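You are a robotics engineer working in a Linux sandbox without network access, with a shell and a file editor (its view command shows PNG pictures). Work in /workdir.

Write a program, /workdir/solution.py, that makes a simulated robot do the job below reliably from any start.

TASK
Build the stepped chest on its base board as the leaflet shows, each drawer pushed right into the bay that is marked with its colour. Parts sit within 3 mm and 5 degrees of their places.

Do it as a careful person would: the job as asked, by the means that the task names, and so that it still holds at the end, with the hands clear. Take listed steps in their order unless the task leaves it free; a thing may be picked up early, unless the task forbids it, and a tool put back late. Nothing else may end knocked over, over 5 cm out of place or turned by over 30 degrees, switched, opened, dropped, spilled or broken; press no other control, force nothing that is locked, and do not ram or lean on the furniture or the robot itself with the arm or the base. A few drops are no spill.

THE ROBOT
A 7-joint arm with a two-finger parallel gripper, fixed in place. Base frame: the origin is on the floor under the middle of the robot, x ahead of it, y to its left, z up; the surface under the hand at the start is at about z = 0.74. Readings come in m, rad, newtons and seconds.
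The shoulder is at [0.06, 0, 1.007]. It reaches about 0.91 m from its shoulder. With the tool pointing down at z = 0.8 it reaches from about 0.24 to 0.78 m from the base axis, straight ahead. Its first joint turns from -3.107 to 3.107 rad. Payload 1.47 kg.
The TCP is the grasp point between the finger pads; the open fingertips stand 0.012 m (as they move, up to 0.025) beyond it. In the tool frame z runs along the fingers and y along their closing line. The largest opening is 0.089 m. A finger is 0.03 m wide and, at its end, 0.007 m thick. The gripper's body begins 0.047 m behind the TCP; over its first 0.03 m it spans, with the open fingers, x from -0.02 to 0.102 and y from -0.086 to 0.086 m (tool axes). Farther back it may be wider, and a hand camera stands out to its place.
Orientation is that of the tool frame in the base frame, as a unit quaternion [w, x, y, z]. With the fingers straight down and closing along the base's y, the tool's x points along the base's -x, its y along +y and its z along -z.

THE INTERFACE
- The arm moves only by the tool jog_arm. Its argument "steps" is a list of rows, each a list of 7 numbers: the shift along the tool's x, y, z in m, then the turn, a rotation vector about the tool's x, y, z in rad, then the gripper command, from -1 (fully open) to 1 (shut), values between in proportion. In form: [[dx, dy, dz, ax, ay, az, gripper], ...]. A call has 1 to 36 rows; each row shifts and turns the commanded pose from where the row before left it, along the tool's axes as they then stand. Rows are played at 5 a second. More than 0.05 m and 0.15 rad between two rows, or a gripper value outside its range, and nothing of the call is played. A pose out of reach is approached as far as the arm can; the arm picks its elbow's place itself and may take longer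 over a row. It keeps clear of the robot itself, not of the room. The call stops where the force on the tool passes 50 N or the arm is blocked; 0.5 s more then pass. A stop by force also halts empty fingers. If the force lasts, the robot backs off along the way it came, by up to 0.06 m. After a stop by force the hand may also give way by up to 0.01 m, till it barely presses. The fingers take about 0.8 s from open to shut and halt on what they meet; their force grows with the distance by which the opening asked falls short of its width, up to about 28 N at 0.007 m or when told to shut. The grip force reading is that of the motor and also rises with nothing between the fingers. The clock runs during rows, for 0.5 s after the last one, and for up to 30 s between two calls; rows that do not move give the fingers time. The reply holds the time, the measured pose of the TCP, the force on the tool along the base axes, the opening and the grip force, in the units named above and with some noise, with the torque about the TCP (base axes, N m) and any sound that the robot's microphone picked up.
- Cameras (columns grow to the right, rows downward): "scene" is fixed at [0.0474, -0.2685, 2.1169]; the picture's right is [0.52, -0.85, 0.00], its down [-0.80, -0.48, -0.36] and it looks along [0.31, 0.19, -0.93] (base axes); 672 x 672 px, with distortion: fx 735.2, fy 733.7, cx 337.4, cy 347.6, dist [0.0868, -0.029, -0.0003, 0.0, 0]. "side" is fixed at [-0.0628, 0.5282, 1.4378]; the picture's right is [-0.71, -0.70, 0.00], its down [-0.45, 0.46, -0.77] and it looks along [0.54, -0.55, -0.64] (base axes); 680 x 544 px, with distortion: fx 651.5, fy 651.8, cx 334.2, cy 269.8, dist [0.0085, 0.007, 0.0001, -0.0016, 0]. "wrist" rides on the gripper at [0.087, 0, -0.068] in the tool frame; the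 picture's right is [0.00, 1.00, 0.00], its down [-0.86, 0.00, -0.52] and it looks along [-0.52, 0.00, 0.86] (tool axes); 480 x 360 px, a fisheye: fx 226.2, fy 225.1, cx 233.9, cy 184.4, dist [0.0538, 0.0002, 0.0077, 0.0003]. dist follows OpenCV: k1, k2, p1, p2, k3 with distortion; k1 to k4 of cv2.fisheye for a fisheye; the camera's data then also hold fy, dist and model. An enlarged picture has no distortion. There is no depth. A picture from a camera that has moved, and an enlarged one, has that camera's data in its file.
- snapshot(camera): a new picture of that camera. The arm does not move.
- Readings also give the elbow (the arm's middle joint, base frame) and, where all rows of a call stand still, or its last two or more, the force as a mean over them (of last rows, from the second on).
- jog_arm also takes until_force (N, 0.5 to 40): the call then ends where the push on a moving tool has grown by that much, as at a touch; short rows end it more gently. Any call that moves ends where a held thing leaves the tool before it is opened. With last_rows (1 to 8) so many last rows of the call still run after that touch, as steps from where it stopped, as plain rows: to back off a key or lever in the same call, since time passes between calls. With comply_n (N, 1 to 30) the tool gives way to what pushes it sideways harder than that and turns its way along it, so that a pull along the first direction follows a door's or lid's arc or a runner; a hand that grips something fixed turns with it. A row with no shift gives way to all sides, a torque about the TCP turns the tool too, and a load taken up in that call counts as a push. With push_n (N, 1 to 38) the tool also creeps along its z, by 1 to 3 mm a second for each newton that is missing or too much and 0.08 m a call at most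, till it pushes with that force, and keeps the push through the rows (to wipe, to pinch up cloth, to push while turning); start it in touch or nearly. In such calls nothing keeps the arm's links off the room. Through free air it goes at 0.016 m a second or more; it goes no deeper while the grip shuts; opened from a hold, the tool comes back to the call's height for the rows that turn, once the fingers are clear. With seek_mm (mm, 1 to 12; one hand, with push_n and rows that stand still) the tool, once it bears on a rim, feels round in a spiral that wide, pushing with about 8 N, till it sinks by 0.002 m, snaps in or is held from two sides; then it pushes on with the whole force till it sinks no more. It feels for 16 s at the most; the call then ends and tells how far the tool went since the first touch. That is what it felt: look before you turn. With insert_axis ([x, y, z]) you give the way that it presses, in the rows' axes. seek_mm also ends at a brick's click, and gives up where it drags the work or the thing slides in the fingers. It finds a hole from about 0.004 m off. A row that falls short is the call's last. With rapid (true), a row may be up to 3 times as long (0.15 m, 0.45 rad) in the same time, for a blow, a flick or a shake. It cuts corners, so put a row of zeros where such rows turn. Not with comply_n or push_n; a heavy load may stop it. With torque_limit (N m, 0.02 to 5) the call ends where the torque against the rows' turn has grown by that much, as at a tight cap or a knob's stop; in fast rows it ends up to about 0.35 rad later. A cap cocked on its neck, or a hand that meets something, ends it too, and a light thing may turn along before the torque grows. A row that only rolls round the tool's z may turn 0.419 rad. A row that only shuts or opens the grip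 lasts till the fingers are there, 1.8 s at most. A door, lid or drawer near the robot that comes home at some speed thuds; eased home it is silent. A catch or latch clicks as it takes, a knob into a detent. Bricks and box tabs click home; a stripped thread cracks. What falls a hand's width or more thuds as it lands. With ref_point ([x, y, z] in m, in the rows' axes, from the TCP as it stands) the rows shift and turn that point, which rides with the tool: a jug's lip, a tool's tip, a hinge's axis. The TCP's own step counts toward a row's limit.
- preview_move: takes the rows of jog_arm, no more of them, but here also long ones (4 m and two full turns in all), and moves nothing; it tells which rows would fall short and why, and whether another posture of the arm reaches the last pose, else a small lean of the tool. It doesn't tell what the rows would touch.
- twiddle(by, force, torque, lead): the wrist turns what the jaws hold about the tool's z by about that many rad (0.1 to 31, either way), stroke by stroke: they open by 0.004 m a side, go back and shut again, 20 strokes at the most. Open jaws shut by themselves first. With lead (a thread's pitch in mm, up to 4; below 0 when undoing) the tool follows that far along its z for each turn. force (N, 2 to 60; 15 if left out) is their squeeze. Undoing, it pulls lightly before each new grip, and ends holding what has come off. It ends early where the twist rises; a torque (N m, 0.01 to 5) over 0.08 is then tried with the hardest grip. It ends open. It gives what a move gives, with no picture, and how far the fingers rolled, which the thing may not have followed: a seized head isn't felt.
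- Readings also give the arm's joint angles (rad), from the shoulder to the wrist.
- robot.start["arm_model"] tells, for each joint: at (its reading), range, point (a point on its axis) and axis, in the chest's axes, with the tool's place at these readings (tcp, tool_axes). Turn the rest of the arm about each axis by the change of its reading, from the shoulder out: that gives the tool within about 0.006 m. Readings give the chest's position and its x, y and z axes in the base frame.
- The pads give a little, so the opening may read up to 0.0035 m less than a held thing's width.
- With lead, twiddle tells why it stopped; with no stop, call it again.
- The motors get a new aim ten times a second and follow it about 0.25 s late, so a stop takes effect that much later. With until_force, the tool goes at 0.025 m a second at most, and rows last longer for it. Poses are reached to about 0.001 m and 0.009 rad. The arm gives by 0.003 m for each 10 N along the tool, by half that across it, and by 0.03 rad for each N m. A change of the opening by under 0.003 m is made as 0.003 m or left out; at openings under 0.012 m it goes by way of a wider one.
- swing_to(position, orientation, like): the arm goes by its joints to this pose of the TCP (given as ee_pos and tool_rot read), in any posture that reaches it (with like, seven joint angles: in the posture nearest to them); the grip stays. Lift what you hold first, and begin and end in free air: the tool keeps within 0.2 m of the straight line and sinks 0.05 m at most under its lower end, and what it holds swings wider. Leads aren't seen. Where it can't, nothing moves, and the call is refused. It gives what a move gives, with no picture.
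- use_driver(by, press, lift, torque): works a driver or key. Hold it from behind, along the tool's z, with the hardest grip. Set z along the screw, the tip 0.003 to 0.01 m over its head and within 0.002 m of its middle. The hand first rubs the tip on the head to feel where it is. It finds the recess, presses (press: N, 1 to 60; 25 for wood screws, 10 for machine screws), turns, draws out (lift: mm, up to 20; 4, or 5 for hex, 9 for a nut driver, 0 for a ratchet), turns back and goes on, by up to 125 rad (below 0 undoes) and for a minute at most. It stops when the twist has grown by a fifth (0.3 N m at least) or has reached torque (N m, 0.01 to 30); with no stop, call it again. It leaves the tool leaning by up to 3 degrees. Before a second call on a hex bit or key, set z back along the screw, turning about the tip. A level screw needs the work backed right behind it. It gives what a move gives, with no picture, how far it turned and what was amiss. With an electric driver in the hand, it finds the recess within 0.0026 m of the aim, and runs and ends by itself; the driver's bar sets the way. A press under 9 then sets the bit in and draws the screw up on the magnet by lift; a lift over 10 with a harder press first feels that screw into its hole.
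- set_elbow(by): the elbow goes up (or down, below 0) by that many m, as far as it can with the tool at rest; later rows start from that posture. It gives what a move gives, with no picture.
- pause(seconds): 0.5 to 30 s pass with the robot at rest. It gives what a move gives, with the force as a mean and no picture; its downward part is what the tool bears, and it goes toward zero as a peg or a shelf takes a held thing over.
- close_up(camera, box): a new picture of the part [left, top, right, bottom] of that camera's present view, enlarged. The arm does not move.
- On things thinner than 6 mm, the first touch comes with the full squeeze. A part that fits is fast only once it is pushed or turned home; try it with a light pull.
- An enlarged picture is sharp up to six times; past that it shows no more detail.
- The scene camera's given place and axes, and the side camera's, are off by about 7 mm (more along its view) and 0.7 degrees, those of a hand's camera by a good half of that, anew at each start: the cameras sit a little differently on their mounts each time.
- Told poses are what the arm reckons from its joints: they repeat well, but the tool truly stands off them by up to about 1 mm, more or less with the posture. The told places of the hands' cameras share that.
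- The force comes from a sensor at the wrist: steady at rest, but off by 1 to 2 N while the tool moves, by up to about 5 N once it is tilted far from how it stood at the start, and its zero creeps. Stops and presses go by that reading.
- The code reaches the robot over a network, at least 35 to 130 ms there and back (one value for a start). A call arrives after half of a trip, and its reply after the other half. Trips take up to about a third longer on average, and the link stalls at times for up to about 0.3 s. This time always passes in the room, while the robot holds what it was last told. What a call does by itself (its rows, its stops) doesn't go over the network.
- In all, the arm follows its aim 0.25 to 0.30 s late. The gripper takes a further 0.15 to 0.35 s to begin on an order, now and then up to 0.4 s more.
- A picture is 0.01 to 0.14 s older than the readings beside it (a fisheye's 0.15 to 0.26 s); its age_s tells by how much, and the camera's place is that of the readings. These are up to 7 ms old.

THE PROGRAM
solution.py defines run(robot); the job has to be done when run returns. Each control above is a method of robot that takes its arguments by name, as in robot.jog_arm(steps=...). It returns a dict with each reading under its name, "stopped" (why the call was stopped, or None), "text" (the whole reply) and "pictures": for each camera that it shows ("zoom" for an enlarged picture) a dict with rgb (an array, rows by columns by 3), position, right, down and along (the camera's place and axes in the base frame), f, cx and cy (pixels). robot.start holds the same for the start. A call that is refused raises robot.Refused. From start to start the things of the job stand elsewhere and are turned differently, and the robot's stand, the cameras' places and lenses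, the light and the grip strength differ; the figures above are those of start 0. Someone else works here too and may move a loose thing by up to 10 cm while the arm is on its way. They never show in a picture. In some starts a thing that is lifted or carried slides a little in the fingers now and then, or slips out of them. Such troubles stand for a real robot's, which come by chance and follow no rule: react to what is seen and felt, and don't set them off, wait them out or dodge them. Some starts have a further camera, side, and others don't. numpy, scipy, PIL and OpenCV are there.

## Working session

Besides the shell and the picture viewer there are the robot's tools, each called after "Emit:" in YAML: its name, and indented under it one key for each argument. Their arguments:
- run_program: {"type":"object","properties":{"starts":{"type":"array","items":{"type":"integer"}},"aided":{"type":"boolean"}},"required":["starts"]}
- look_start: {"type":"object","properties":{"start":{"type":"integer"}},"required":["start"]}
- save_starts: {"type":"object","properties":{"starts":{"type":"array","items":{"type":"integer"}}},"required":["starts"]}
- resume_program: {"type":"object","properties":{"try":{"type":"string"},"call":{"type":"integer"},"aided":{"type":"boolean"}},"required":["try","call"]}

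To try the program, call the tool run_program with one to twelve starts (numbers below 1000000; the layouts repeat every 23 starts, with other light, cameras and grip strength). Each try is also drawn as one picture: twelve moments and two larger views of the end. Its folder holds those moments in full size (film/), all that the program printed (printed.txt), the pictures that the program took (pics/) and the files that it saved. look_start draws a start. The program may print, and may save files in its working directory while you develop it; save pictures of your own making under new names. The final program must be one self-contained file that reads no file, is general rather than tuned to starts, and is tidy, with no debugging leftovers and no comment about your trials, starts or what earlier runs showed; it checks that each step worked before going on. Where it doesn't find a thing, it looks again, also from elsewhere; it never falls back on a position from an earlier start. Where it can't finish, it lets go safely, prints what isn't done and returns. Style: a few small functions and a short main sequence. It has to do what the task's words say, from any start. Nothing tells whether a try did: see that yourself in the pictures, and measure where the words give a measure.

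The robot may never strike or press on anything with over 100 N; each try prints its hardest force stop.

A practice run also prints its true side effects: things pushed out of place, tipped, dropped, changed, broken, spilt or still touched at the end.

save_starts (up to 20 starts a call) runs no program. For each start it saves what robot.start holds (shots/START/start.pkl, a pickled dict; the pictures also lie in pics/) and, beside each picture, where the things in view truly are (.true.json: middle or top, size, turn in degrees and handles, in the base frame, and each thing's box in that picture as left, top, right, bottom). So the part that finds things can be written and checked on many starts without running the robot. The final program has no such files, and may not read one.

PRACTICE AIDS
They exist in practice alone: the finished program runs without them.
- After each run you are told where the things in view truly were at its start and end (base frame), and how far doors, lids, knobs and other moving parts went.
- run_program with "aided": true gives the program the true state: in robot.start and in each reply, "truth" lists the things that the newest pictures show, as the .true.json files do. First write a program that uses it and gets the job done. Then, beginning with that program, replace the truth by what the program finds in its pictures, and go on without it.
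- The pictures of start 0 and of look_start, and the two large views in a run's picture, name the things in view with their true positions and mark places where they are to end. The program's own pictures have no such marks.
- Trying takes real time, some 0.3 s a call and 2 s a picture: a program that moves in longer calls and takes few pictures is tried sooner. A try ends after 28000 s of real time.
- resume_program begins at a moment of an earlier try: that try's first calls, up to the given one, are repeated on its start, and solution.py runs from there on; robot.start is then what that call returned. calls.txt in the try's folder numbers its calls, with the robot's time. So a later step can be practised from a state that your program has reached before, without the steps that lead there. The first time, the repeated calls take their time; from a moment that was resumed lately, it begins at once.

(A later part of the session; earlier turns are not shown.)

```bash
cd /workdir && cp fallback_065.py solution.py; cut -c1-250 runs/068_start38/dbg.txt; cut -c1-260 runs/068_start38/trace.txt | head -8
```

```text
push 0.7 TROUBLE the arm did not arrive (out of reach)
cpx@ 13
cpu 1
1 jog_arm push_home/travel/rise p[ 493.3  -19.  1070.5] q0.82 -0.23 -0.77 1.92 -0.16 1.39 -1.48 w19.9 F[-0.5 -1.1  1.1]  
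2 swing_to push_home/travel/swing p[ 389.3  -24.5 1070.2] q1.08 -0.82 -0.75 2.18 -0.53 1.61 -2.66 w19.9 F[-0.7 -1.5  1.1]  
3 jog_arm push_home/travel/dropping p[375.7 -22.8 920.2] q0.91 -1.02 -0.90 2.73 -0.88 1.14 -2.53 w19.9 F[-0.7 -1.2  1.2]  
4 jog_arm push_home/travel/dropping p[369.8 -23.5 815.8] q0.86 -0.84 -1.27 2.94 -1.42 0.67 -2.31 w19.9 F[-0.7 -1.3  1. ]  
5 jog_arm look_over/push_home/dropping p[369.9 -23.5 815.9] q0.86 -0.84 -1.27 2.94 -1.42 0.67 -2.31 w19.9 F[-0.9 -1.2  1.1]  
6 jog_arm look_over/push_home/set_opening p[369.8 -23.5 815.8] q0.86 -0.84 -1.27 2.94 -1.42 0.67 -2.31 w19.9 F[-1.  -1.2  1.2]  
7 jog_arm push_home/press/glide p[398.  -23.2 815.7] q1.01 -0.76 -1.35 2.84 -1.41 0.63 -2.27 w19.9 F[-0.7 -1.4  1.1]  
8 jog_arm look_over/push_home/dropping p[368.4 -23.1 816. ] q0.85 -0.85 -1.27 2.94 -1.42 0.67 -2.32 w19.9 F[-0.8 -1.4  1. ]  
```

```bash
cd /workdir; sed -n '9,14p' runs/068_start38/trace.txt | cut -c1-300; cmp solution.py fallback_065.py && echo "solution = 065"
```

```text
9 jog_arm look_over/push_home/set_opening p[368.6 -23.2 816. ] q0.85 -0.84 -1.27 2.94 -1.42 0.67 -2.32 w70.1 F[-0.7 -1.2  1. ]  
10 jog_arm push_home/travel/rise p[ 389.3  -23.9 1070.1] q1.07 -0.81 -0.75 2.18 -0.52 1.61 -2.66 w19.7 F[-0.8 -0.9  1.1]  
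11 swing_to push_home/travel/swing p[ 389.2  -24.6 1070.3] q-1.48 -1.01 0.82 2.15 0.68 1.76 2.33 w19.7 F[-0.8 -1.6  1.5]  
12 jog_arm push_home/travel/dropping p[374.3 -22.2 920.3] q-1.24 -1.28 0.97 2.73 1.10 1.38 2.21 w19.7 F[-0.8 -1.2  1.5]  
13 jog_arm push_home/travel/dropping p[370.1 -21.6 878.8] q-1.16 -1.31 1.09 2.86 1.29 1.27 2.17 w19.7 F[-0.5 -1.1  1.2]  
solution = 065
```

```bash
cd /workdir; ls; wc -l *.py
```

```text
__pycache__
bench.py
build.py
core.py
dev.py
dev_drop.py
dev_main.py
devrun.py
e1.py
ed.py
fake.py
fallback_038.py
fallback_040.py
fallback_043.py
fallback_046.py
fallback_047.py
fallback_052.py
fallback_055.py
fallback_064.py
fallback_065.py
final.py
fixedcam.py
fronts.py
g_base.py
g_rest.py
g_up.py
geo0.pkl
handling.py
hunt.py
lg.py
lg2.py
lint.py
m0.png
m1.png
meas.py
mk.sh
mont.py
old
old2
old3
old4
p_base.pkl
p_up.pkl
pfit.py
pics
plot.py
probe1.py
runs
shots
show.py
skills.py
solution.py
start0
t10.py
t11.py
t12.py
t13.py
t14.py
t15.py
t16.py
t17.py
t18.py
t19.py
t2.py
t20.py
t21.py
t22.py
t23.py
t24.py
t25.py
t26.py
t27.py
t28.py
t29.py
t3.py
t30.py
t31.py
t32.py
t33.py
t4.py
t40.py
t41.py
t42.py
t43.py
t44.py
t5.py
t50.py
t51.py
t52.py
t53.py
t54.py
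t55.py
t56.py
t57.py
t58.py
t59.py
t6.py
t60.py
t61.py
t62.py
t63.py
t64.py
t65.py
t66.py
t67.py
t68.py
t69.py
t7.py
t70.py
t71.py
t72.py
t73.py
t74.py
t75.py
t76.py
t77.py
t78.py
t79.py
t8.py
t80.py
t81.py
t82.py
t83.py
t84.py
t85.py
t86.py
t9.py
t_surv.py
vision.py
    254 bench.py
     17 build.py
    397 core.py
     53 dev.py
     26 dev_drop.py
     38 dev_main.py
    115 devrun.py
    141 e1.py
     12 ed.py
      7 fake.py
   1709 fallback_038.py
   1720 fallback_040.py
   1752 fallback_043.py
   1754 fallback_046.py
   1769 fallback_047.py
   1790 fallback_052.py
   1794 fallback_055.py
   1897 fallback_064.py
   1914 fallback_065.py
   1914 final.py
      6 fixedcam.py
      7 fronts.py
     18 g_base.py
     28 g_rest.py
     19 g_up.py
    466 handling.py
    183 hunt.py
     18 lg.py
     13 lg2.py
     22 lint.py
     69 meas.py
     12 mont.py
     33 pfit.py
     13 plot.py
     24 probe1.py
     12 show.py
    265 skills.py
   1914 solution.py
     13 t10.py
     25 t11.py
      5 t12.py
     14 t13.py
     20 t14.py
     13 t15.py
      6 t16.py
     14 t17.py
     12 t18.py
     20 t19.py
      5 t2.py
     24 t20.py
     20 t21.py
      5 t22.py
     12 t23.py
     12 t24.py
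     11 t25.py
     10 t26.py
     33 t27.py
     13 t28.py
     14 t29.py
     31 t3.py
     15 t30.py
     17 t31.py
     11 t32.py
     20 t33.py
     22 t4.py
     10 t40.py
     30 t41.py
     38 t42.py
     34 t43.py
     23 t44.py
     17 t5.py
     30 t50.py
     23 t51.py
     12 t52.py
      6 t53.py
     15 t54.py
     13 t55.py
     39 t56.py
     23 t57.py
     21 t58.py
     22 t59.py
     19 t6.py
     27 t60.py
     15 t61.py
     11 t62.py
     15 t63.py
     14 t64.py
     17 t65.py
     17 t66.py
     15 t67.py
     49 t68.py
     10 t69.py
     19 t7.py
     14 t70.py
     15 t71.py
     16 t72.py
     16 t73.py
     20 t74.py
     17 t75.py
     19 t76.py
     23 t77.py
     19 t78.py
     19 t79.py
     11 t8.py
      8 t80.py
     28 t81.py
     10 t82.py
     14 t83.py
     19 t84.py
     13 t85.py
     11 t86.py
      6 t9.py
     34 t_surv.py
    392 vision.py
  23920 total
```

```bash
cd /workdir; cat skills.py
```

```text
from handling import *


# ---------------------------------------------------------------- the kinds of parts

LEANS = (0, 0.18, 0.35, 0.5, 0.65, 0.8)
FRONT, RIGHT, LEFT = -np.pi / 2, 0, np.pi
SHELF_EDGE = (0, -39.5, 1)


def bay_sides(bench, place):
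    """The two uprights of the bay at that place."""
    return [thing for thing in bench.built[:4] if abs((inv(place) @ thing.pose)[0, 3]) < 40 * MM]


def fit_upright(bench, part, place):
    """A leaning hand grips nearer the front, so that it clears the taller upright beside the place."""
    top = part.shape.size[Z] - 7.5
    take(bench, part, place, [pinch((0, -45 * lean, top), 18 - 6 * lean, 9, FRONT, lean) for lean in LEANS], 35)
    insert(bench, place, [Thing("base board", BASE, bench.chest)], UP, (0, 0, -12), 12, -1.5)
    let_go(bench.arm, (0, 0, 45))


def fit_panel(bench, part, place):
    take(bench, part, place, [pinch((2, 0, part.shape.size[2]), 16, 4, RIGHT, lean) for lean in LEANS], 40)
    entry = ROOFS[max(0, BAYS.index(part.place[0]) - 1)]
    insert(bench, place, bay_sides(bench, place), UP, (0, 0, 0), entry, -1.5, (0, 45, 0))
    let_go(bench.arm, (0, 0, 45))


def fit_crest(bench, part, place):
    """For the longest reach the hand leans away from its camera, which would otherwise meet the rack."""
    grasps = [pinch((0, 0, 23), 13 - 8 * abs(lean), 6, side, lean)
              for lean in (*LEANS, -0.8, -0.95, -1.05, -1.15) for side in (RIGHT, LEFT)]
    take(bench, part, place, grasps, 30)
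    guides = [thing for thing in bench.built if thing.shape is WIDE_TOP]
    insert(bench, place, guides, UP, (0, 0, -7.5), 7.5, -1.5, (0, 30, 0))
    let_go(bench.arm, (0, 0, 45))


def fit_wide_top(bench, part, place):
    take(bench, part, place, [pinch((0, 25, 8), 7.5, 68.7, FRONT)], 25)
    insert(bench, place, bay_sides(bench, place), UP, (0, 0, 0), 7.5, -1.5)
    let_go(bench.arm, (0, 0, 45))


def press_down(bench, place):
    """Presses on a top board beside its slot, and rubs it about till it sinks if it rides on the tenon."""
    arm, tip = bench.arm, place @ pinch((10, 0, 8), 0, 0, FRONT).pose
    arm.set_opening(0, wait=False)
    arm.go(shift(z=14) @ tip)
    arm.press((0, 0, -15), 2, 3)
    print(f"high {(arm.pose - tip)[2, 3] / MM:.1f}", end=" ")  # DEBUG
    if (arm.pose - tip)[2, 3] > 2.5 * MM:
        arm.move(rest=10, push_n=8, seek_mm=4)
        print(f"sought {(arm.pose - tip)[:3, 3] / MM}", arm.reply["stopped"], end=" ")  # DEBUG
    arm.glide((0, 0, 20), speed=10, rest=0)


def fit_narrow_top(bench, part, place):
    """The taller upright leaves no room for a finger, so the board is set down behind its place and pushed home."""
    arm = bench.arm
    take(bench, part, place, [pinch((0, 50, 8), 11, 57.8, FRONT)], 25)
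    insert(bench, place @ shift(0.7, 12.5), bay_sides(bench, place), UP, (0, 0, 0), 12, 7.5, (14, 0, 0))
    let_go(arm, (0, 0, 20))
    pusher = place @ pinch((2, 46.9 + 15 - 1, 8), 10, 24, FRONT).pose
    arm.go(pusher @ shift(-23, 0, -22), rest=0)
    arm.set_opening(24)
    arm.go(pusher @ shift(-23), speed=10)
    arm.move(pusher, speed=2, until_force=3, rest=2)
    arm.go(pusher @ shift(-5), pusher @ shift(-5, 0, -30), rest=0)
    press_down(bench, place)
    arm.go(pusher @ shift(-5, 0, -45), rest=2)


def push_home(bench, part, place, face, distance):
    """Pushes a part's point face (mm) to its place with the edges of the fingertips.
    At the finished chest the hand leans more, to clear the knobs above."""
    arm, out = bench.arm, bench.chest[:3, :3] @ OUT
    pusher = place @ corner_pinch(face, 20, FRONT, 0.25 if bench.wanted else 0.33).pose
    start = shift(*out * (distance + 22)) @ pusher
    if np.linalg.norm((arm.pose - start)[:3, 3]) > 35 * MM:
        arm.set_opening(20, wait=False)
        arm.travel(start)
    arm.go(start, speed=15, rest=0)
    arm.set_opening(20)
    left = (arm.pose - pusher)[:3, 3] @ out / MM
    for force, enough in ((2.5, 1.2), (2.5, 1.2), (5, 2.5)):
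        if left > enough:
            arm.press(-out * left, 3, force)
            left = (arm.pose - pusher)[:3, 3] @ out / MM
            print(f"push {left:.1f}", *[np.round(arm.reply["force"])] * bool(arm.reply["stopped"]), end=" ")  # DEBUG
    arm.go(shift(*out * (30 + max(left, 0))) @ pusher, speed=10, rest=0)
    arm.set_opening(70)
    if left > 3:
        bench.stock.insert(0, Thing(part.name, part.shape, shift(*out * left) @ place))
        raise Trouble("it does not slide home")


def sticking_out(bench, part, place):
    """How far (mm) such a part sticks out of its bay, if one lies there; it then leaves the stock."""
    for thing in bench.find(part.name):
        for T in part.shape.alike(thing.pose):
            x, y, z, *turns = step_between(place, T) / MM
            if -62 < y < 3 and np.hypot(x, z) < 4 and np.linalg.norm(turns) < 100:
                bench.forget(thing)
                return -y
    return None


def fit_shelf(bench, part, place):
    distance = sticking_out(bench, part, place)
    if distance is None:
        distance = 20
        take(bench, part, place, [corner_pinch((0, -25.5, -2), 52.8, FRONT, 0.25)], 25)
        insert(bench, place @ shift(z=0.3), bay_sides(bench, place), OUT, (0, 39.5, 3), 80, distance)
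        let_go(bench.arm, bench.chest[:3, :3] @ OUT * 25)
    push_home(bench, part, place, SHELF_EDGE, distance)


def fit_drawer(bench, part, place):
    """The fingertips push beside the knob, at a height where the hand clears the boards above."""
    distance, lowest = sticking_out(bench, part, place), part.place[2] == 0
    if distance is None:
        distance = 40 if lowest else 25
        take(bench, part, place, [corner_pinch((0, 19, 15), 46.6, FRONT, 0.25)], 30)
        insert(bench, place @ shift(z=3), bay_sides(bench, place), OUT, (0, 78, 0), 80, distance)
        let_go(bench.arm, bench.chest[:3, :3] @ OUT * 40)
    push_home(bench, part, place, (0, 0, 28 if lowest and part.place[0] < BAYS[2] else 12), distance)


# ---------------------------------------------------------------- the job

def offset_from(place, shape, T):
    """How far (mm) the corners of the shape at T are from their places."""
    corners = apply(place, shape.corners)
    return min(np.linalg.norm(apply(P, shape.corners) - corners, axis=1).max() for P in shape.alike(T)) / MM


def borne_out(bench, shape, place, views):
    """Whether the pictures show the shape in that place."""
    T, support = refine(views, shape, place, (0.7, 0.5, 0.3, 3, 3, 10) if shape is SHELF else (1, 1, 2, 20, 20, 20),
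                        (2, 1.2, 0.7, 0.7), bench.solids())
    print(f"ok {support:.2f} {offset_from(place, shape, T):.1f}", end=" ")  # DEBUG
    needed = 0.85 if shape in (NARROW_TOP, WIDE_TOP) else FAMILIAR if len(views) > 1 else LIKELY
    return support > needed and offset_from(place, shape, T) < 3


def in_place(bench, part, place):
    """Looks whether the part sits in its place, in doubt from all sides; a drawer is told by the colour of its front."""
    view = bench.eye.look(apply(place, part.shape.corners), 10)
    if part.shape is DRAWER:
        differences = np.linalg.norm(bench.marks - colour_along([view], place, (-20, 0, 8), (20, 0, 8)), axis=1)
        print(differences.round(), end="")  # DEBUG
        return DRAWER_NAMES[differences.argmin()] == part.name
    return (borne_out(bench, part.shape, place, [view])
            or borne_out(bench, part.shape, place, bench.close_views(part.shape, place)))


def already_there(bench, part, place):
    """Whether a part that got away has dropped right into its place; it then leaves the stock."""
    for thing in bench.find(part.name):
        if offset_from(place, part.shape, thing.pose) < 2.5:
            bench.forget(thing)
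            return True
    return False


def back_off(bench):
    """After a mishap: puts down what is still held, or takes the empty fingers away and looks round there."""
    arm = bench.arm
    bench.last_seen = arm.pose[:3, 3]
    if arm.holding:
        return unload(bench, neatly=arm.dice.random() < 0.7)
    arm.set_opening(arm.opening + 8)
    arm.move(arm.aim @ shift(z=-30), speed=10, until_force=10)
    arm.set_opening(FULL_OPENING, wait=False)
    bench.hunt(bench.last_seen, SURE)


def try_to_fit(bench, part, place):
    """Returns whether the part is then seen in its place; if not, it is looked for from all sides."""
    part.fit(bench, part, place)
    if in_place(bench, part, place):
        return True
    print(f"\n!! {part.name}: not seen in place @{bench.arm.robot.n}  ", end=" ")  # DEBUG
    back_off(bench)
    if bench.lacks(part.name):
        bench.examine(part.name, part.shape, place)
    return False


def fit(bench, part):
    """Fits one part, and tries again from wherever it has got to if that goes wrong."""
    place, trouble = bench.chest @ shift(*part.place), None
    for _ in range(20):
        try:
            if trouble:
                back_off(bench)
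            trouble = None
            if already_there(bench, part, place) or try_to_fit(bench, part, place):
                bench.wanted.remove(part)
                bench.built.append(Thing(part.name, part.shape, place))
                return
        except Restaged:
            continue
        except (Trouble, bench.arm.robot.Refused) as reason:
            trouble = reason
            print(f"\n!! {part.name}: {trouble} @{bench.arm.robot.n} w{bench.arm.opening:.1f}", (apply(inv(bench.chest), bench.arm.pose[:3, 3]) * 1e3).round(), end=" ")  # DEBUG
    raise Lost(trouble or "it is not seen in its place")


PLAN = [Part(name, shape, (x, 0, 0), fit_upright) for (name, shape), x in zip(UPRIGHTS.items(), COLUMNS)]
PLAN += [Part(name, shape, (x, 37.3, 0), fit_panel) for (name, shape), x in zip(PANELS.items(), BAYS)]
PLAN += [Part("narrow top board", NARROW_TOP, (BAYS[bay] + 5.55, 0, ROOFS[bay]), fit_narrow_top) for bay in (2, 1)]
PLAN += [Part("wide top board", WIDE_TOP, (BAYS[0], 0, ROOFS[0]), fit_wide_top)]
PLAN += [Part("shelf board", SHELF, (BAYS[bay], -4.5, ROOFS[level]), fit_shelf) for bay, level in ((0, 2), (0, 1), (1, 2))]
PLAN += [Part(name, DRAWER, (BAYS[bay], -42.7, z), fit_drawer)
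         for bay, name in enumerate(DRAWER_NAMES) for z in FLOORS[:3 - bay]]
PLAN += [Part("crest strip", CREST, (BAYS[0], 28, ROOFS[0] + 8), fit_crest)]


def look_over(bench):
    """Pushes the shelves home once more, since a drawer can drag its shelf along,
    and then each drawer that is seen to have crept out of its bay."""
    front = apply(bench.chest, box_corners([(-95, 95), (-62, -40), (0, 130)]) * MM)
    stand = bench.eye.viewpoint(front.mean(0), 0.25, pose(rotation=bench.chest[:3, :3]) @ hand(FRONT, 0.45), 0.25)
    shelves, drawers = ([pair for pair in zip(PLAN, bench.built) if pair[0].shape is shape] for shape in (SHELF, DRAWER))
    for part, shelf in shelves:
        push_home(bench, part, shelf.pose, SHELF_EDGE, 8)
    bench.arm.travel(stand)
    view = bench.eye.look(front)
    for part, drawer in drawers:
        T, support = best_of(refine([view], DRAWER, drawer.pose @ shift(y=-out), (0.7, 3, 0.3, 3, 3, 10),
                                    blockers=bench.solids(drawer)) for out in (0, 4, 8))
        print(f"out {(inv(T) @ drawer.pose)[Y, 3] / MM:.1f} {support:.2f}", end=" ")  # DEBUG
        if support > LIKELY and (inv(T) @ drawer.pose)[Y, 3] > 3.5 * MM:
            bench.stock.append(drawer._replace(pose=T))
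            fit_drawer(bench, part, drawer.pose)


def finish(bench):
    """Puts down what the hand still holds and takes the hand clear."""
    arm = bench.arm
    with suppress(Trouble, Lost, arm.robot.Refused):
        if arm.holding:
            unload(bench, neatly=False)
    with suppress(Trouble, arm.robot.Refused):
        if arm.holding:
            arm.glide((0, 0, -300), speed=5, until_force=4)
            let_go(arm, (0, 0, 30))
        arm.travel(pose([0.42, 0, 1.1]) @ hand(0))


def run(robot):
    bench = Bench(Arm(robot), PLAN)
    try:
        bench.take_stock()
        for part in PLAN:
            fit(bench, part)
        look_over(bench)
    except (Trouble, Restaged, Lost, robot.Refused) as reason:
        print(f"Stopped: {reason}.")
        print("Not done:", ", ".join(part.name for part in bench.wanted) or "the last check of the drawers")
    finish(bench)
```

```bash
cd /workdir; cat core.py
```

```text
"""Builds the stepped chest with the hand camera: find, grip, measure in the hand, fit, check."""
from contextlib import suppress
import cv2
import numpy as np
from scipy.optimize import least_squares
from scipy.spatial.transform import Rotation

MM = 1e-3
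FULL_OPENING = 88.8
SHOULDER = np.array([0.06, 0, 1.007])


class Trouble(Exception):
    """A step did not work; it may be tried again."""


class Restaged(Exception):
    """A part has been put down elsewhere on purpose; the step begins anew."""


class Lost(Exception):
    """The job cannot go on."""


# ---------------------------------------------------------------- poses

def pose(position=(0, 0, 0), rotation=np.eye(3)):
    T = np.eye(4)
    T[:3, :3], T[:3, 3] = rotation, position
    return T


def shift(x=0, y=0, z=0):
    """A translation in millimetres."""
    return pose(np.array([x, y, z]) * MM)


def turn(x=0, y=0, z=0):
    """A rotation by a rotation vector in radians."""
    return pose(rotation=Rotation.from_rotvec([x, y, z]).as_matrix())


def step_pose(step):
    return pose(step[:3]) @ turn(*step[3:6])


def step_between(A, B):
    """Shift and rotation vector that lead from A to B, in A's axes."""
    D = inv(A) @ B
    return np.r_[D[:3, 3], Rotation.from_matrix(D[:3, :3]).as_rotvec()]


def inv(T):
    return pose(-T[:3, :3].T @ T[:3, 3], T[:3, :3].T)


def apply(T, points):
    return np.asarray(points) @ T[:3, :3].T + T[:3, 3]


def unit(vectors):
    return vectors / (np.linalg.norm(vectors, axis=-1, keepdims=True) + 1e-12)


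def wrapped(angle):
    return (angle + np.pi) % (2 * np.pi) - np.pi


def heading(T, axis=0):
    return np.arctan2(T[1, axis], T[0, axis])


def hand(camera_side, lean=0.0):
    """Fingers down, the camera towards that azimuth, the wrist leaning towards the camera."""
    return turn(z=camera_side) @ turn(y=lean) @ turn(x=np.pi)


def tip_length(opening):
    """How far (mm) the fingertips stand beyond the TCP at this opening (mm)."""
    return np.sqrt(55 ** 2 - (opening / 2 - 8.94) ** 2) - 30


def finger_blocks(opening, play=0):
    """The fingers, their links and the gripper's body in the tool frame, from this opening to play mm wider."""
    tip, inner, outer = tip_length(opening), opening / 2 + 0.6, min(opening + play, FULL_OPENING) / 2
    blocks = [(-23, 23, -56, 56, -150, -46)]
    for side in (-1, 1):
        blocks += [(-15, 15, *sorted([side * inner, side * (outer + 8)]), tip - 43, tip),
                   (-9, 9, *sorted([side * inner, side * (outer + 13)]), tip - 43, tip - 7),
                   (-15, 15, *sorted([side * inner, side * (outer + 42)]), -70, tip - 43)]
    return np.array(blocks).reshape(-1, 3, 2) * MM


def hand_blocks(opening, play=0):
    """The whole hand: the fingers, the camera, the box on its other side and the wrist."""
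    rest = [(20, 104, -26, 26, -110, -45), (-58, -20, -36, 36, -124, -83), (-50, 50, -50, 50, -330, -122)]
    return np.concatenate([finger_blocks(opening, play), np.reshape(rest, (-1, 3, 2)) * MM])


def forearm(T):
    """The room that the wrist and the forearm may take up with the tool at T, as a pose and blocks."""
    wrist = apply(T, [0, 0, -0.247])
    run = SHOULDER - wrist
    frame = pose(wrist) @ turn(z=np.arctan2(run[1], run[0])) @ turn(y=-np.arcsin(unit(run)[2]))
    return frame, np.array([[(-0.07, np.linalg.norm(run)), (-0.09, 0.09), (-0.085, 0.085)]])


def box_corners(bounds):
    return np.array(np.meshgrid(*bounds)).reshape(3, -1).T


def boxes(solids):
    """Middles, axes and half sizes of all blocks in a list of (pose, blocks)."""
    listed = [(apply(T, blocks.mean(2)), np.tile(T[:3, :3].T, (len(blocks), 1, 1)), np.ptp(blocks, axis=2) / 2)
              for T, blocks in solids]
    return [np.concatenate(column) for column in zip(*listed)]


def gap(first, second, enough=20):
    """The least distance (mm, up to enough) between two sets of boxes, by separating axes; below 0 if they overlap."""
    (middle_a, axes_a, half_a), (middle_b, axes_b, half_b) = first, second
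    span = (half_a[:, None] @ abs(axes_a)) + (half_b[:, None] @ abs(axes_b))[:, 0]
    i, j = np.nonzero((abs(middle_a[:, None] - middle_b) - span < enough * MM).all(-1))
    a, b = axes_a[i], axes_b[j]
    crossed = np.cross(a[:, :, None], b[:, None]).reshape(-1, 9, 3) + 1e-7
    axes = np.concatenate([a, b, unit(crossed)], 1)
    reach = abs(axes @ a.swapaxes(1, 2)) @ half_a[i, :, None] + abs(axes @ b.swapaxes(1, 2)) @ half_b[j, :, None]
    apart = (abs(axes @ (middle_a[i] - middle_b[j])[..., None]) - reach).max(1)
    return apart.min(initial=enough * MM) / MM


def sweep(A, B, corners, extra_turns=0):
    """Poses about 20 mm apart along straight lines through the corners, turning from A's attitude to B's on the way."""
    swing = wrapped(heading(B, 1) - heading(A, 1)) + 2 * np.pi * extra_turns
    tilt = step_between(turn(z=swing) @ A, B)[3:]
    along = np.r_[0, np.cumsum(np.linalg.norm(np.diff(corners, axis=0), axis=1) + 1e-6)]
    count = int(max(along[-1] / (20 * MM), abs(swing) / 0.15, np.linalg.norm(tilt) / 0.15)) + 1
    for share in np.arange(count + 1) / count:
        position = [np.interp(share * along[-1], along, values) for values in np.transpose(corners)]
        yield pose(position) @ turn(z=share * swing) @ pose(rotation=A[:3, :3]) @ turn(*share * tilt)


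# ---------------------------------------------------------------- the arm

class Arm:
    """Motion in base-frame poses on top of the robot's relative rows."""

    def __init__(self, robot):
        self.robot = robot
        self.model = robot.start["arm_model"]
        self.grip, self.holding = -1.0, 0
        self.dice = np.random.default_rng(0)
        self.read(robot.start, moved_freely=False)

    def read(self, reply, moved_freely=True):
        self.reply = reply
        w, x, y, z = reply["tool_rot"]
        self.pose = pose(reply["ee_pos"], Rotation.from_quat([x, y, z, w]).as_matrix())
        self.opening = reply["grip_width"] / MM
        if moved_freely:
            lag = step_between(self.pose, self.aim)
            moved_freely = np.linalg.norm(lag[:3]) < 1.5 * MM and np.linalg.norm(lag[3:]) < 0.015
        if not moved_freely:
            self.aim = self.pose
        if self.holding and ("left the tool" in str(reply["stopped"]) or self.opening < self.holding - 3):
            self.holding = 0
            raise Trouble("it slipped out of the fingers")

    def forward(self, joints):
        m, T = self.model, np.eye(4)
        turns = Rotation.from_rotvec(np.array(m["axis"]) * (joints - m["at"])[:, None]).as_matrix()
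        for R, point in zip(turns, np.array(m["point"])):
            T = T @ pose(point - R @ point, R)
        return pose(self.reply["chest position"]) @ T @ pose(m["tcp"], np.array(m["tool_axes"]).T)

    def posture(self, T):
        """Joint angles for T that keep clear of the joints' ends, or None if out of reach."""
        def cost(q):
            miss = step_between(self.forward(q), T)
            ends = np.maximum(0, [abs(q[6]) - 2.4, q[3] - 2.65, 0.7 - q[3], abs(q[1]) - 1.3])
            return np.r_[miss[:3] * 300, miss[3:] * 100, 2 * ends, 0.1 * q[2], 0.1 * q[4]]
        azimuth = np.arctan2(T[1, 3], T[0, 3] - SHOULDER[0])
        roll = wrapped(azimuth - heading(T))
        low, high = np.array(self.model["range"]).T
        low[2], high[2] = -1.8, 1.8
        best = None
        for side in {np.sign(roll) or 1, 1, -1} if abs(roll) > 2.3 else (0,):
            wrist = 2.4 * side if side else roll
            seed = [azimuth - 0.7 * side, 0.2, 0.7 * side, 1.8, 0, 1.2, wrist]
            fit = least_squares(cost, seed, bounds=(low, high), max_nfev=40, ftol=1e-3)
            if best is None or fit.cost < best.cost:
                best = fit
        reached = np.linalg.norm(best.fun[:6]) < 0.3 and 0.62 < best.x[3] < 3
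        return best.x if reached else None

    def reaches(self, *poses):
        return all(self.posture(T) is not None for T in poses)

    def rows(self, targets, speed):
        """Rows along straight lines through the targets, speed mm to a row at most."""
        rows, at = [], self.aim
        for target in targets:
            start, step = at, step_between(at, target)
            count = int(max(np.linalg.norm(step[:3]) / MM / speed, np.linalg.norm(step[3:]) / 0.12)) + 1
            for k in range(1, count + 1):
                following = start @ step_pose(step * k / count)
                rows.append([*map(float, step_between(at, following)), self.grip])
                at = following
        return rows

    def move(self, *targets, speed=30, rest=1, **options):
        """Goes through the targets; returns why it stopped early, or None."""
        rows = self.rows(targets, speed) + [[0] * 6 + [self.grip]] * rest
        for first in range(0, len(rows), 36):
            for row in rows[first:first + 36]:
                self.aim = self.aim @ step_pose(row)
            reply = self.robot.jog_arm(steps=rows[first:first + 36], **options)
            self.read(reply, moved_freely=not reply["stopped"])
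            if reply["stopped"]:
                return reply["stopped"]
        return None

    def go(self, *targets, **options):
        """A move through free air that has to arrive."""
        stopped = self.move(*targets, **options)
        miss = step_between(self.pose, targets[-1])
        if stopped or np.linalg.norm(miss[:3]) > 4 * MM or np.linalg.norm(miss[3:]) > 0.04:
            raise Trouble(f"the arm did not arrive ({stopped or 'out of reach'})")

    def overhead(self, T):
        """The pose above T, clear of the bench and well within reach; above a low pose the hand hangs straight."""
        spoke = (T[:3, 3] - SHOULDER)[:2]
        spoke *= np.clip(np.linalg.norm(spoke), 0.33, 0.55) / np.linalg.norm(spoke)
        attitude = T if T[2, 3] > 1.02 else hand(heading(T, 1) + np.pi / 2)
        return pose([*SHOULDER[:2] + spoke, max(T[2, 3], 1.07)], attitude[:3, :3])

    def winding_at(self, T):
        """How far (rad) the wrist would be wound up at T if the hand turned there the short way round."""
        wrist, (now, then) = self.reply["joint angles"][6], (np.arctan2(P[1, 3], P[0, 3]) for P in (self.aim, T))
        winding = wrist + wrapped(now - heading(self.aim, 1) - np.pi / 2 - wrist)
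        return winding + then - now - wrapped(heading(T, 1) - heading(self.aim, 1))

    def rise(self):
        """Up from the bench. If the arm is too wound up for that, it unwinds on the way, or else first on the spot."""
        self.move(shift(z=25) @ self.aim, self.overhead(self.pose), rest=0)
        for on_the_spot in (False, True, True):
            wrist = self.reply["joint angles"][6]
            if self.pose[2, 3] < 1.02 and on_the_spot:
                self.move(self.aim @ turn(z=-0.1 * wrist), rest=2, until_force=2)
                self.read(self.robot.set_elbow(by=0.1), moved_freely=False)
            if self.pose[2, 3] < 1.02:
                self.move(self.overhead(self.pose) @ turn(z=-0.3 * wrist), rest=2)
        if self.pose[2, 3] < 1.02:
            raise Trouble("the arm cannot rise from there")

    def travel(self, T):
        """Up, across the bench by the joints, and down to T, warily among the things on the bench."""
        like, above = self.posture(T), self.overhead(T)
        if like is None:
            raise Trouble("a place is out of reach")
        if self.pose[2, 3] < 1.06:
            self.rise()
        if not self.swing(above, like):
            middle = pose([0.5, 0, 1.12]) @ hand(0)
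            plain = self.posture(middle)
            if not (self.swing(middle, plain) and (self.swing(above, like) or self.swing(above, plain))):
                raise Trouble("the arm found no way there")
        if T[2, 3] < 0.92:
            self.go(above @ step_pose(step_between(above, T) * (above[2, 3] - 0.92) / (above[2, 3] - T[2, 3])), rest=0)
            self.go(T, rest=2, until_force=12)
        else:
            self.go(T, rest=2)

    def swing(self, T, like):
        x, y, z, w = Rotation.from_matrix(T[:3, :3]).as_quat()
        try:
            reply = self.robot.swing_to(position=T[:3, 3].tolist(), orientation=[w, x, y, z], like=like.tolist())
        except self.robot.Refused:
            return False
        self.read(reply, moved_freely=False)
        return True

    def can_follow(self, path):
        """Whether the arm gets through these poses from its present posture."""
        path = [self.aim, *path[:-1:len(path) // 30 + 1], path[-1]]
        rows = [[*map(float, step_between(A, B)), self.grip] for A, B in zip(path, path[1:])]
        try:
            text = self.robot.preview_move(steps=rows)["text"]
        except self.robot.Refused as refusal:
            text = f"fall short {refusal}"
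        return "fall short" not in text

    def settle(self, T, point, axis):
        """Brings a point of the tool to its place under T, finely so across the axis, unless it touches on the way.
        The arm moves in small steps, so a slight turn about the point gives it other places to reach."""
        if self.move(T, speed=5, rest=2, until_force=4):
            return
        for attempt in range(14):
            miss, twist = apply(T, point) - apply(self.pose, point), step_between(self.pose, T)[3:]
            miss, slack = miss - axis * (miss @ axis), 1 + attempt / 10
            if np.linalg.norm(twist) < 0.008 * slack:
                if np.linalg.norm(miss) < 0.35 * MM * slack:
                    return
                twist = (twist + self.dice.uniform(-0.004, 0.004, 3)) * (attempt % 3 == 2)
            self.go(pose(miss) @ self.aim @ pose(point) @ turn(*twist) @ pose(-point), rest=2)

    def glide(self, offset, **options):
        """A straight move by this base-frame offset (mm)."""
        return self.move(shift(*offset) @ self.aim, **options)

    def press(self, offset, speed, force):
        """A glide that ends where it meets this force (N); returns whether it did."""
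        before = np.array(self.reply["force"])
        stopped = self.glide(offset, speed=speed, rest=2, until_force=force)
        return bool(stopped) or (before - self.reply["force"]) @ unit(offset) > force

    def set_opening(self, opening, wait=True):
        self.grip, self.holding = float(np.clip(1 - 2 * opening / FULL_OPENING, -1, 1)), 0
        if wait:
            self.move(rest=4)


# ---------------------------------------------------------------- the hand camera

def camera_pose(picture):
    return pose(picture["position"], np.array([picture["right"], picture["down"], picture["along"]]).T)


class View:
    """An enlarged picture with the tool's pose at that moment."""

    def __init__(self, picture, eye):
        self.rgb, self.eye, self.opening = picture["rgb"], eye, eye.arm.opening
        self.f, self.centre = picture["f"], np.array([picture["cx"], picture["cy"]])
        self.told = camera_pose(picture)
        self.smooth = cv2.GaussianBlur(np.sqrt(self.rgb.astype(np.float32)), (0, 0), 0.7)

    @property
    def camera(self):
        return self.told @ self.eye.error

    @property
    def tool(self):
        return self.told @ inv(self.eye.mount)

    def pixels(self, points, camera=None):
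        local = apply(inv(self.camera if camera is None else camera), points)
        return local[..., :2] / np.maximum(local[..., 2:], 1e-3) * self.f + self.centre

    def fingers(self):
        return self.tool, finger_blocks(self.opening) + np.array([-1.4, 1.4]) * MM

    def clear(self):
        """1 where the fingers do not fill the picture."""
        mask = np.ones(self.rgb.shape[:2], np.float32)
        for block in self.fingers()[1]:
            corners = self.pixels(apply(self.tool, box_corners(block)))
            cv2.fillConvexPoly(mask, cv2.convexHull(np.clip(corners, -5000, 5000).astype(np.int32)), 0)
        return mask

    def inside(self, pixels, margin=4):
        return ((pixels > margin) & (pixels < np.array(self.rgb.shape[1::-1]) - 1 - margin)).all(-1)


def sample(image, pixels):
    flat = pixels.reshape(len(pixels), -1, 2).astype(np.float32)
    values = cv2.remap(image, flat, None, cv2.INTER_LINEAR, borderMode=cv2.BORDER_REPLICATE)
    return values.reshape(pixels.shape[:-1] + image.shape[2:])


class Eye:
    """The hand camera: its told place on the tool as a mean of all readings, and that place's error once it is measured."""

    def __init__(self, arm):
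        self.arm, self.lens = arm, arm.robot.start["pictures"]["wrist"]
        self.mount, self.readings = inv(arm.pose) @ camera_pose(self.lens), 1
        self.error = np.eye(4)

    def look(self, points, margin=6):
        """An enlarged picture of these base-frame points."""
        local = apply(inv(self.arm.pose @ self.mount @ self.error), points)
        radius = np.hypot(local[:, 0], local[:, 1]) + 1e-9
        angle = np.arctan2(radius, local[:, 2])
        angle *= 1 + sum(k * angle ** (2 * n + 2) for n, k in enumerate(self.lens["dist"]))
        pixels = local[:, :2] * (angle / radius)[:, None] * self.lens["f"] + [self.lens["cx"], self.lens["cy"]]
        size = np.array(self.lens["rgb"].shape[1::-1])
        low = np.clip(pixels.min(0) - margin, [40, 0], size - [80, 40])
        high = np.clip(pixels.max(0) + margin, low + 40, size - [40, 0])
        reply = self.arm.robot.close_up(camera="wrist", box=[*map(float, low), *map(float, high)])
        view, self.readings = View(reply["pictures"]["zoom"], self), self.readings + 1
        self.mount = self.mount @ step_pose(step_between(self.arm.pose @ self.mount, view.told) / self.readings)
        return view

    def viewpoint(self, point, distance, orientation, angle=0.0):
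        """The tool pose from which the point lies that far off, at that angle from the fingers' direction."""
        sight = np.array([-np.sin(angle), 0, np.cos(angle)]) * distance
        return pose(point) @ orientation @ pose(-sight - self.mount[:3, 3])
```

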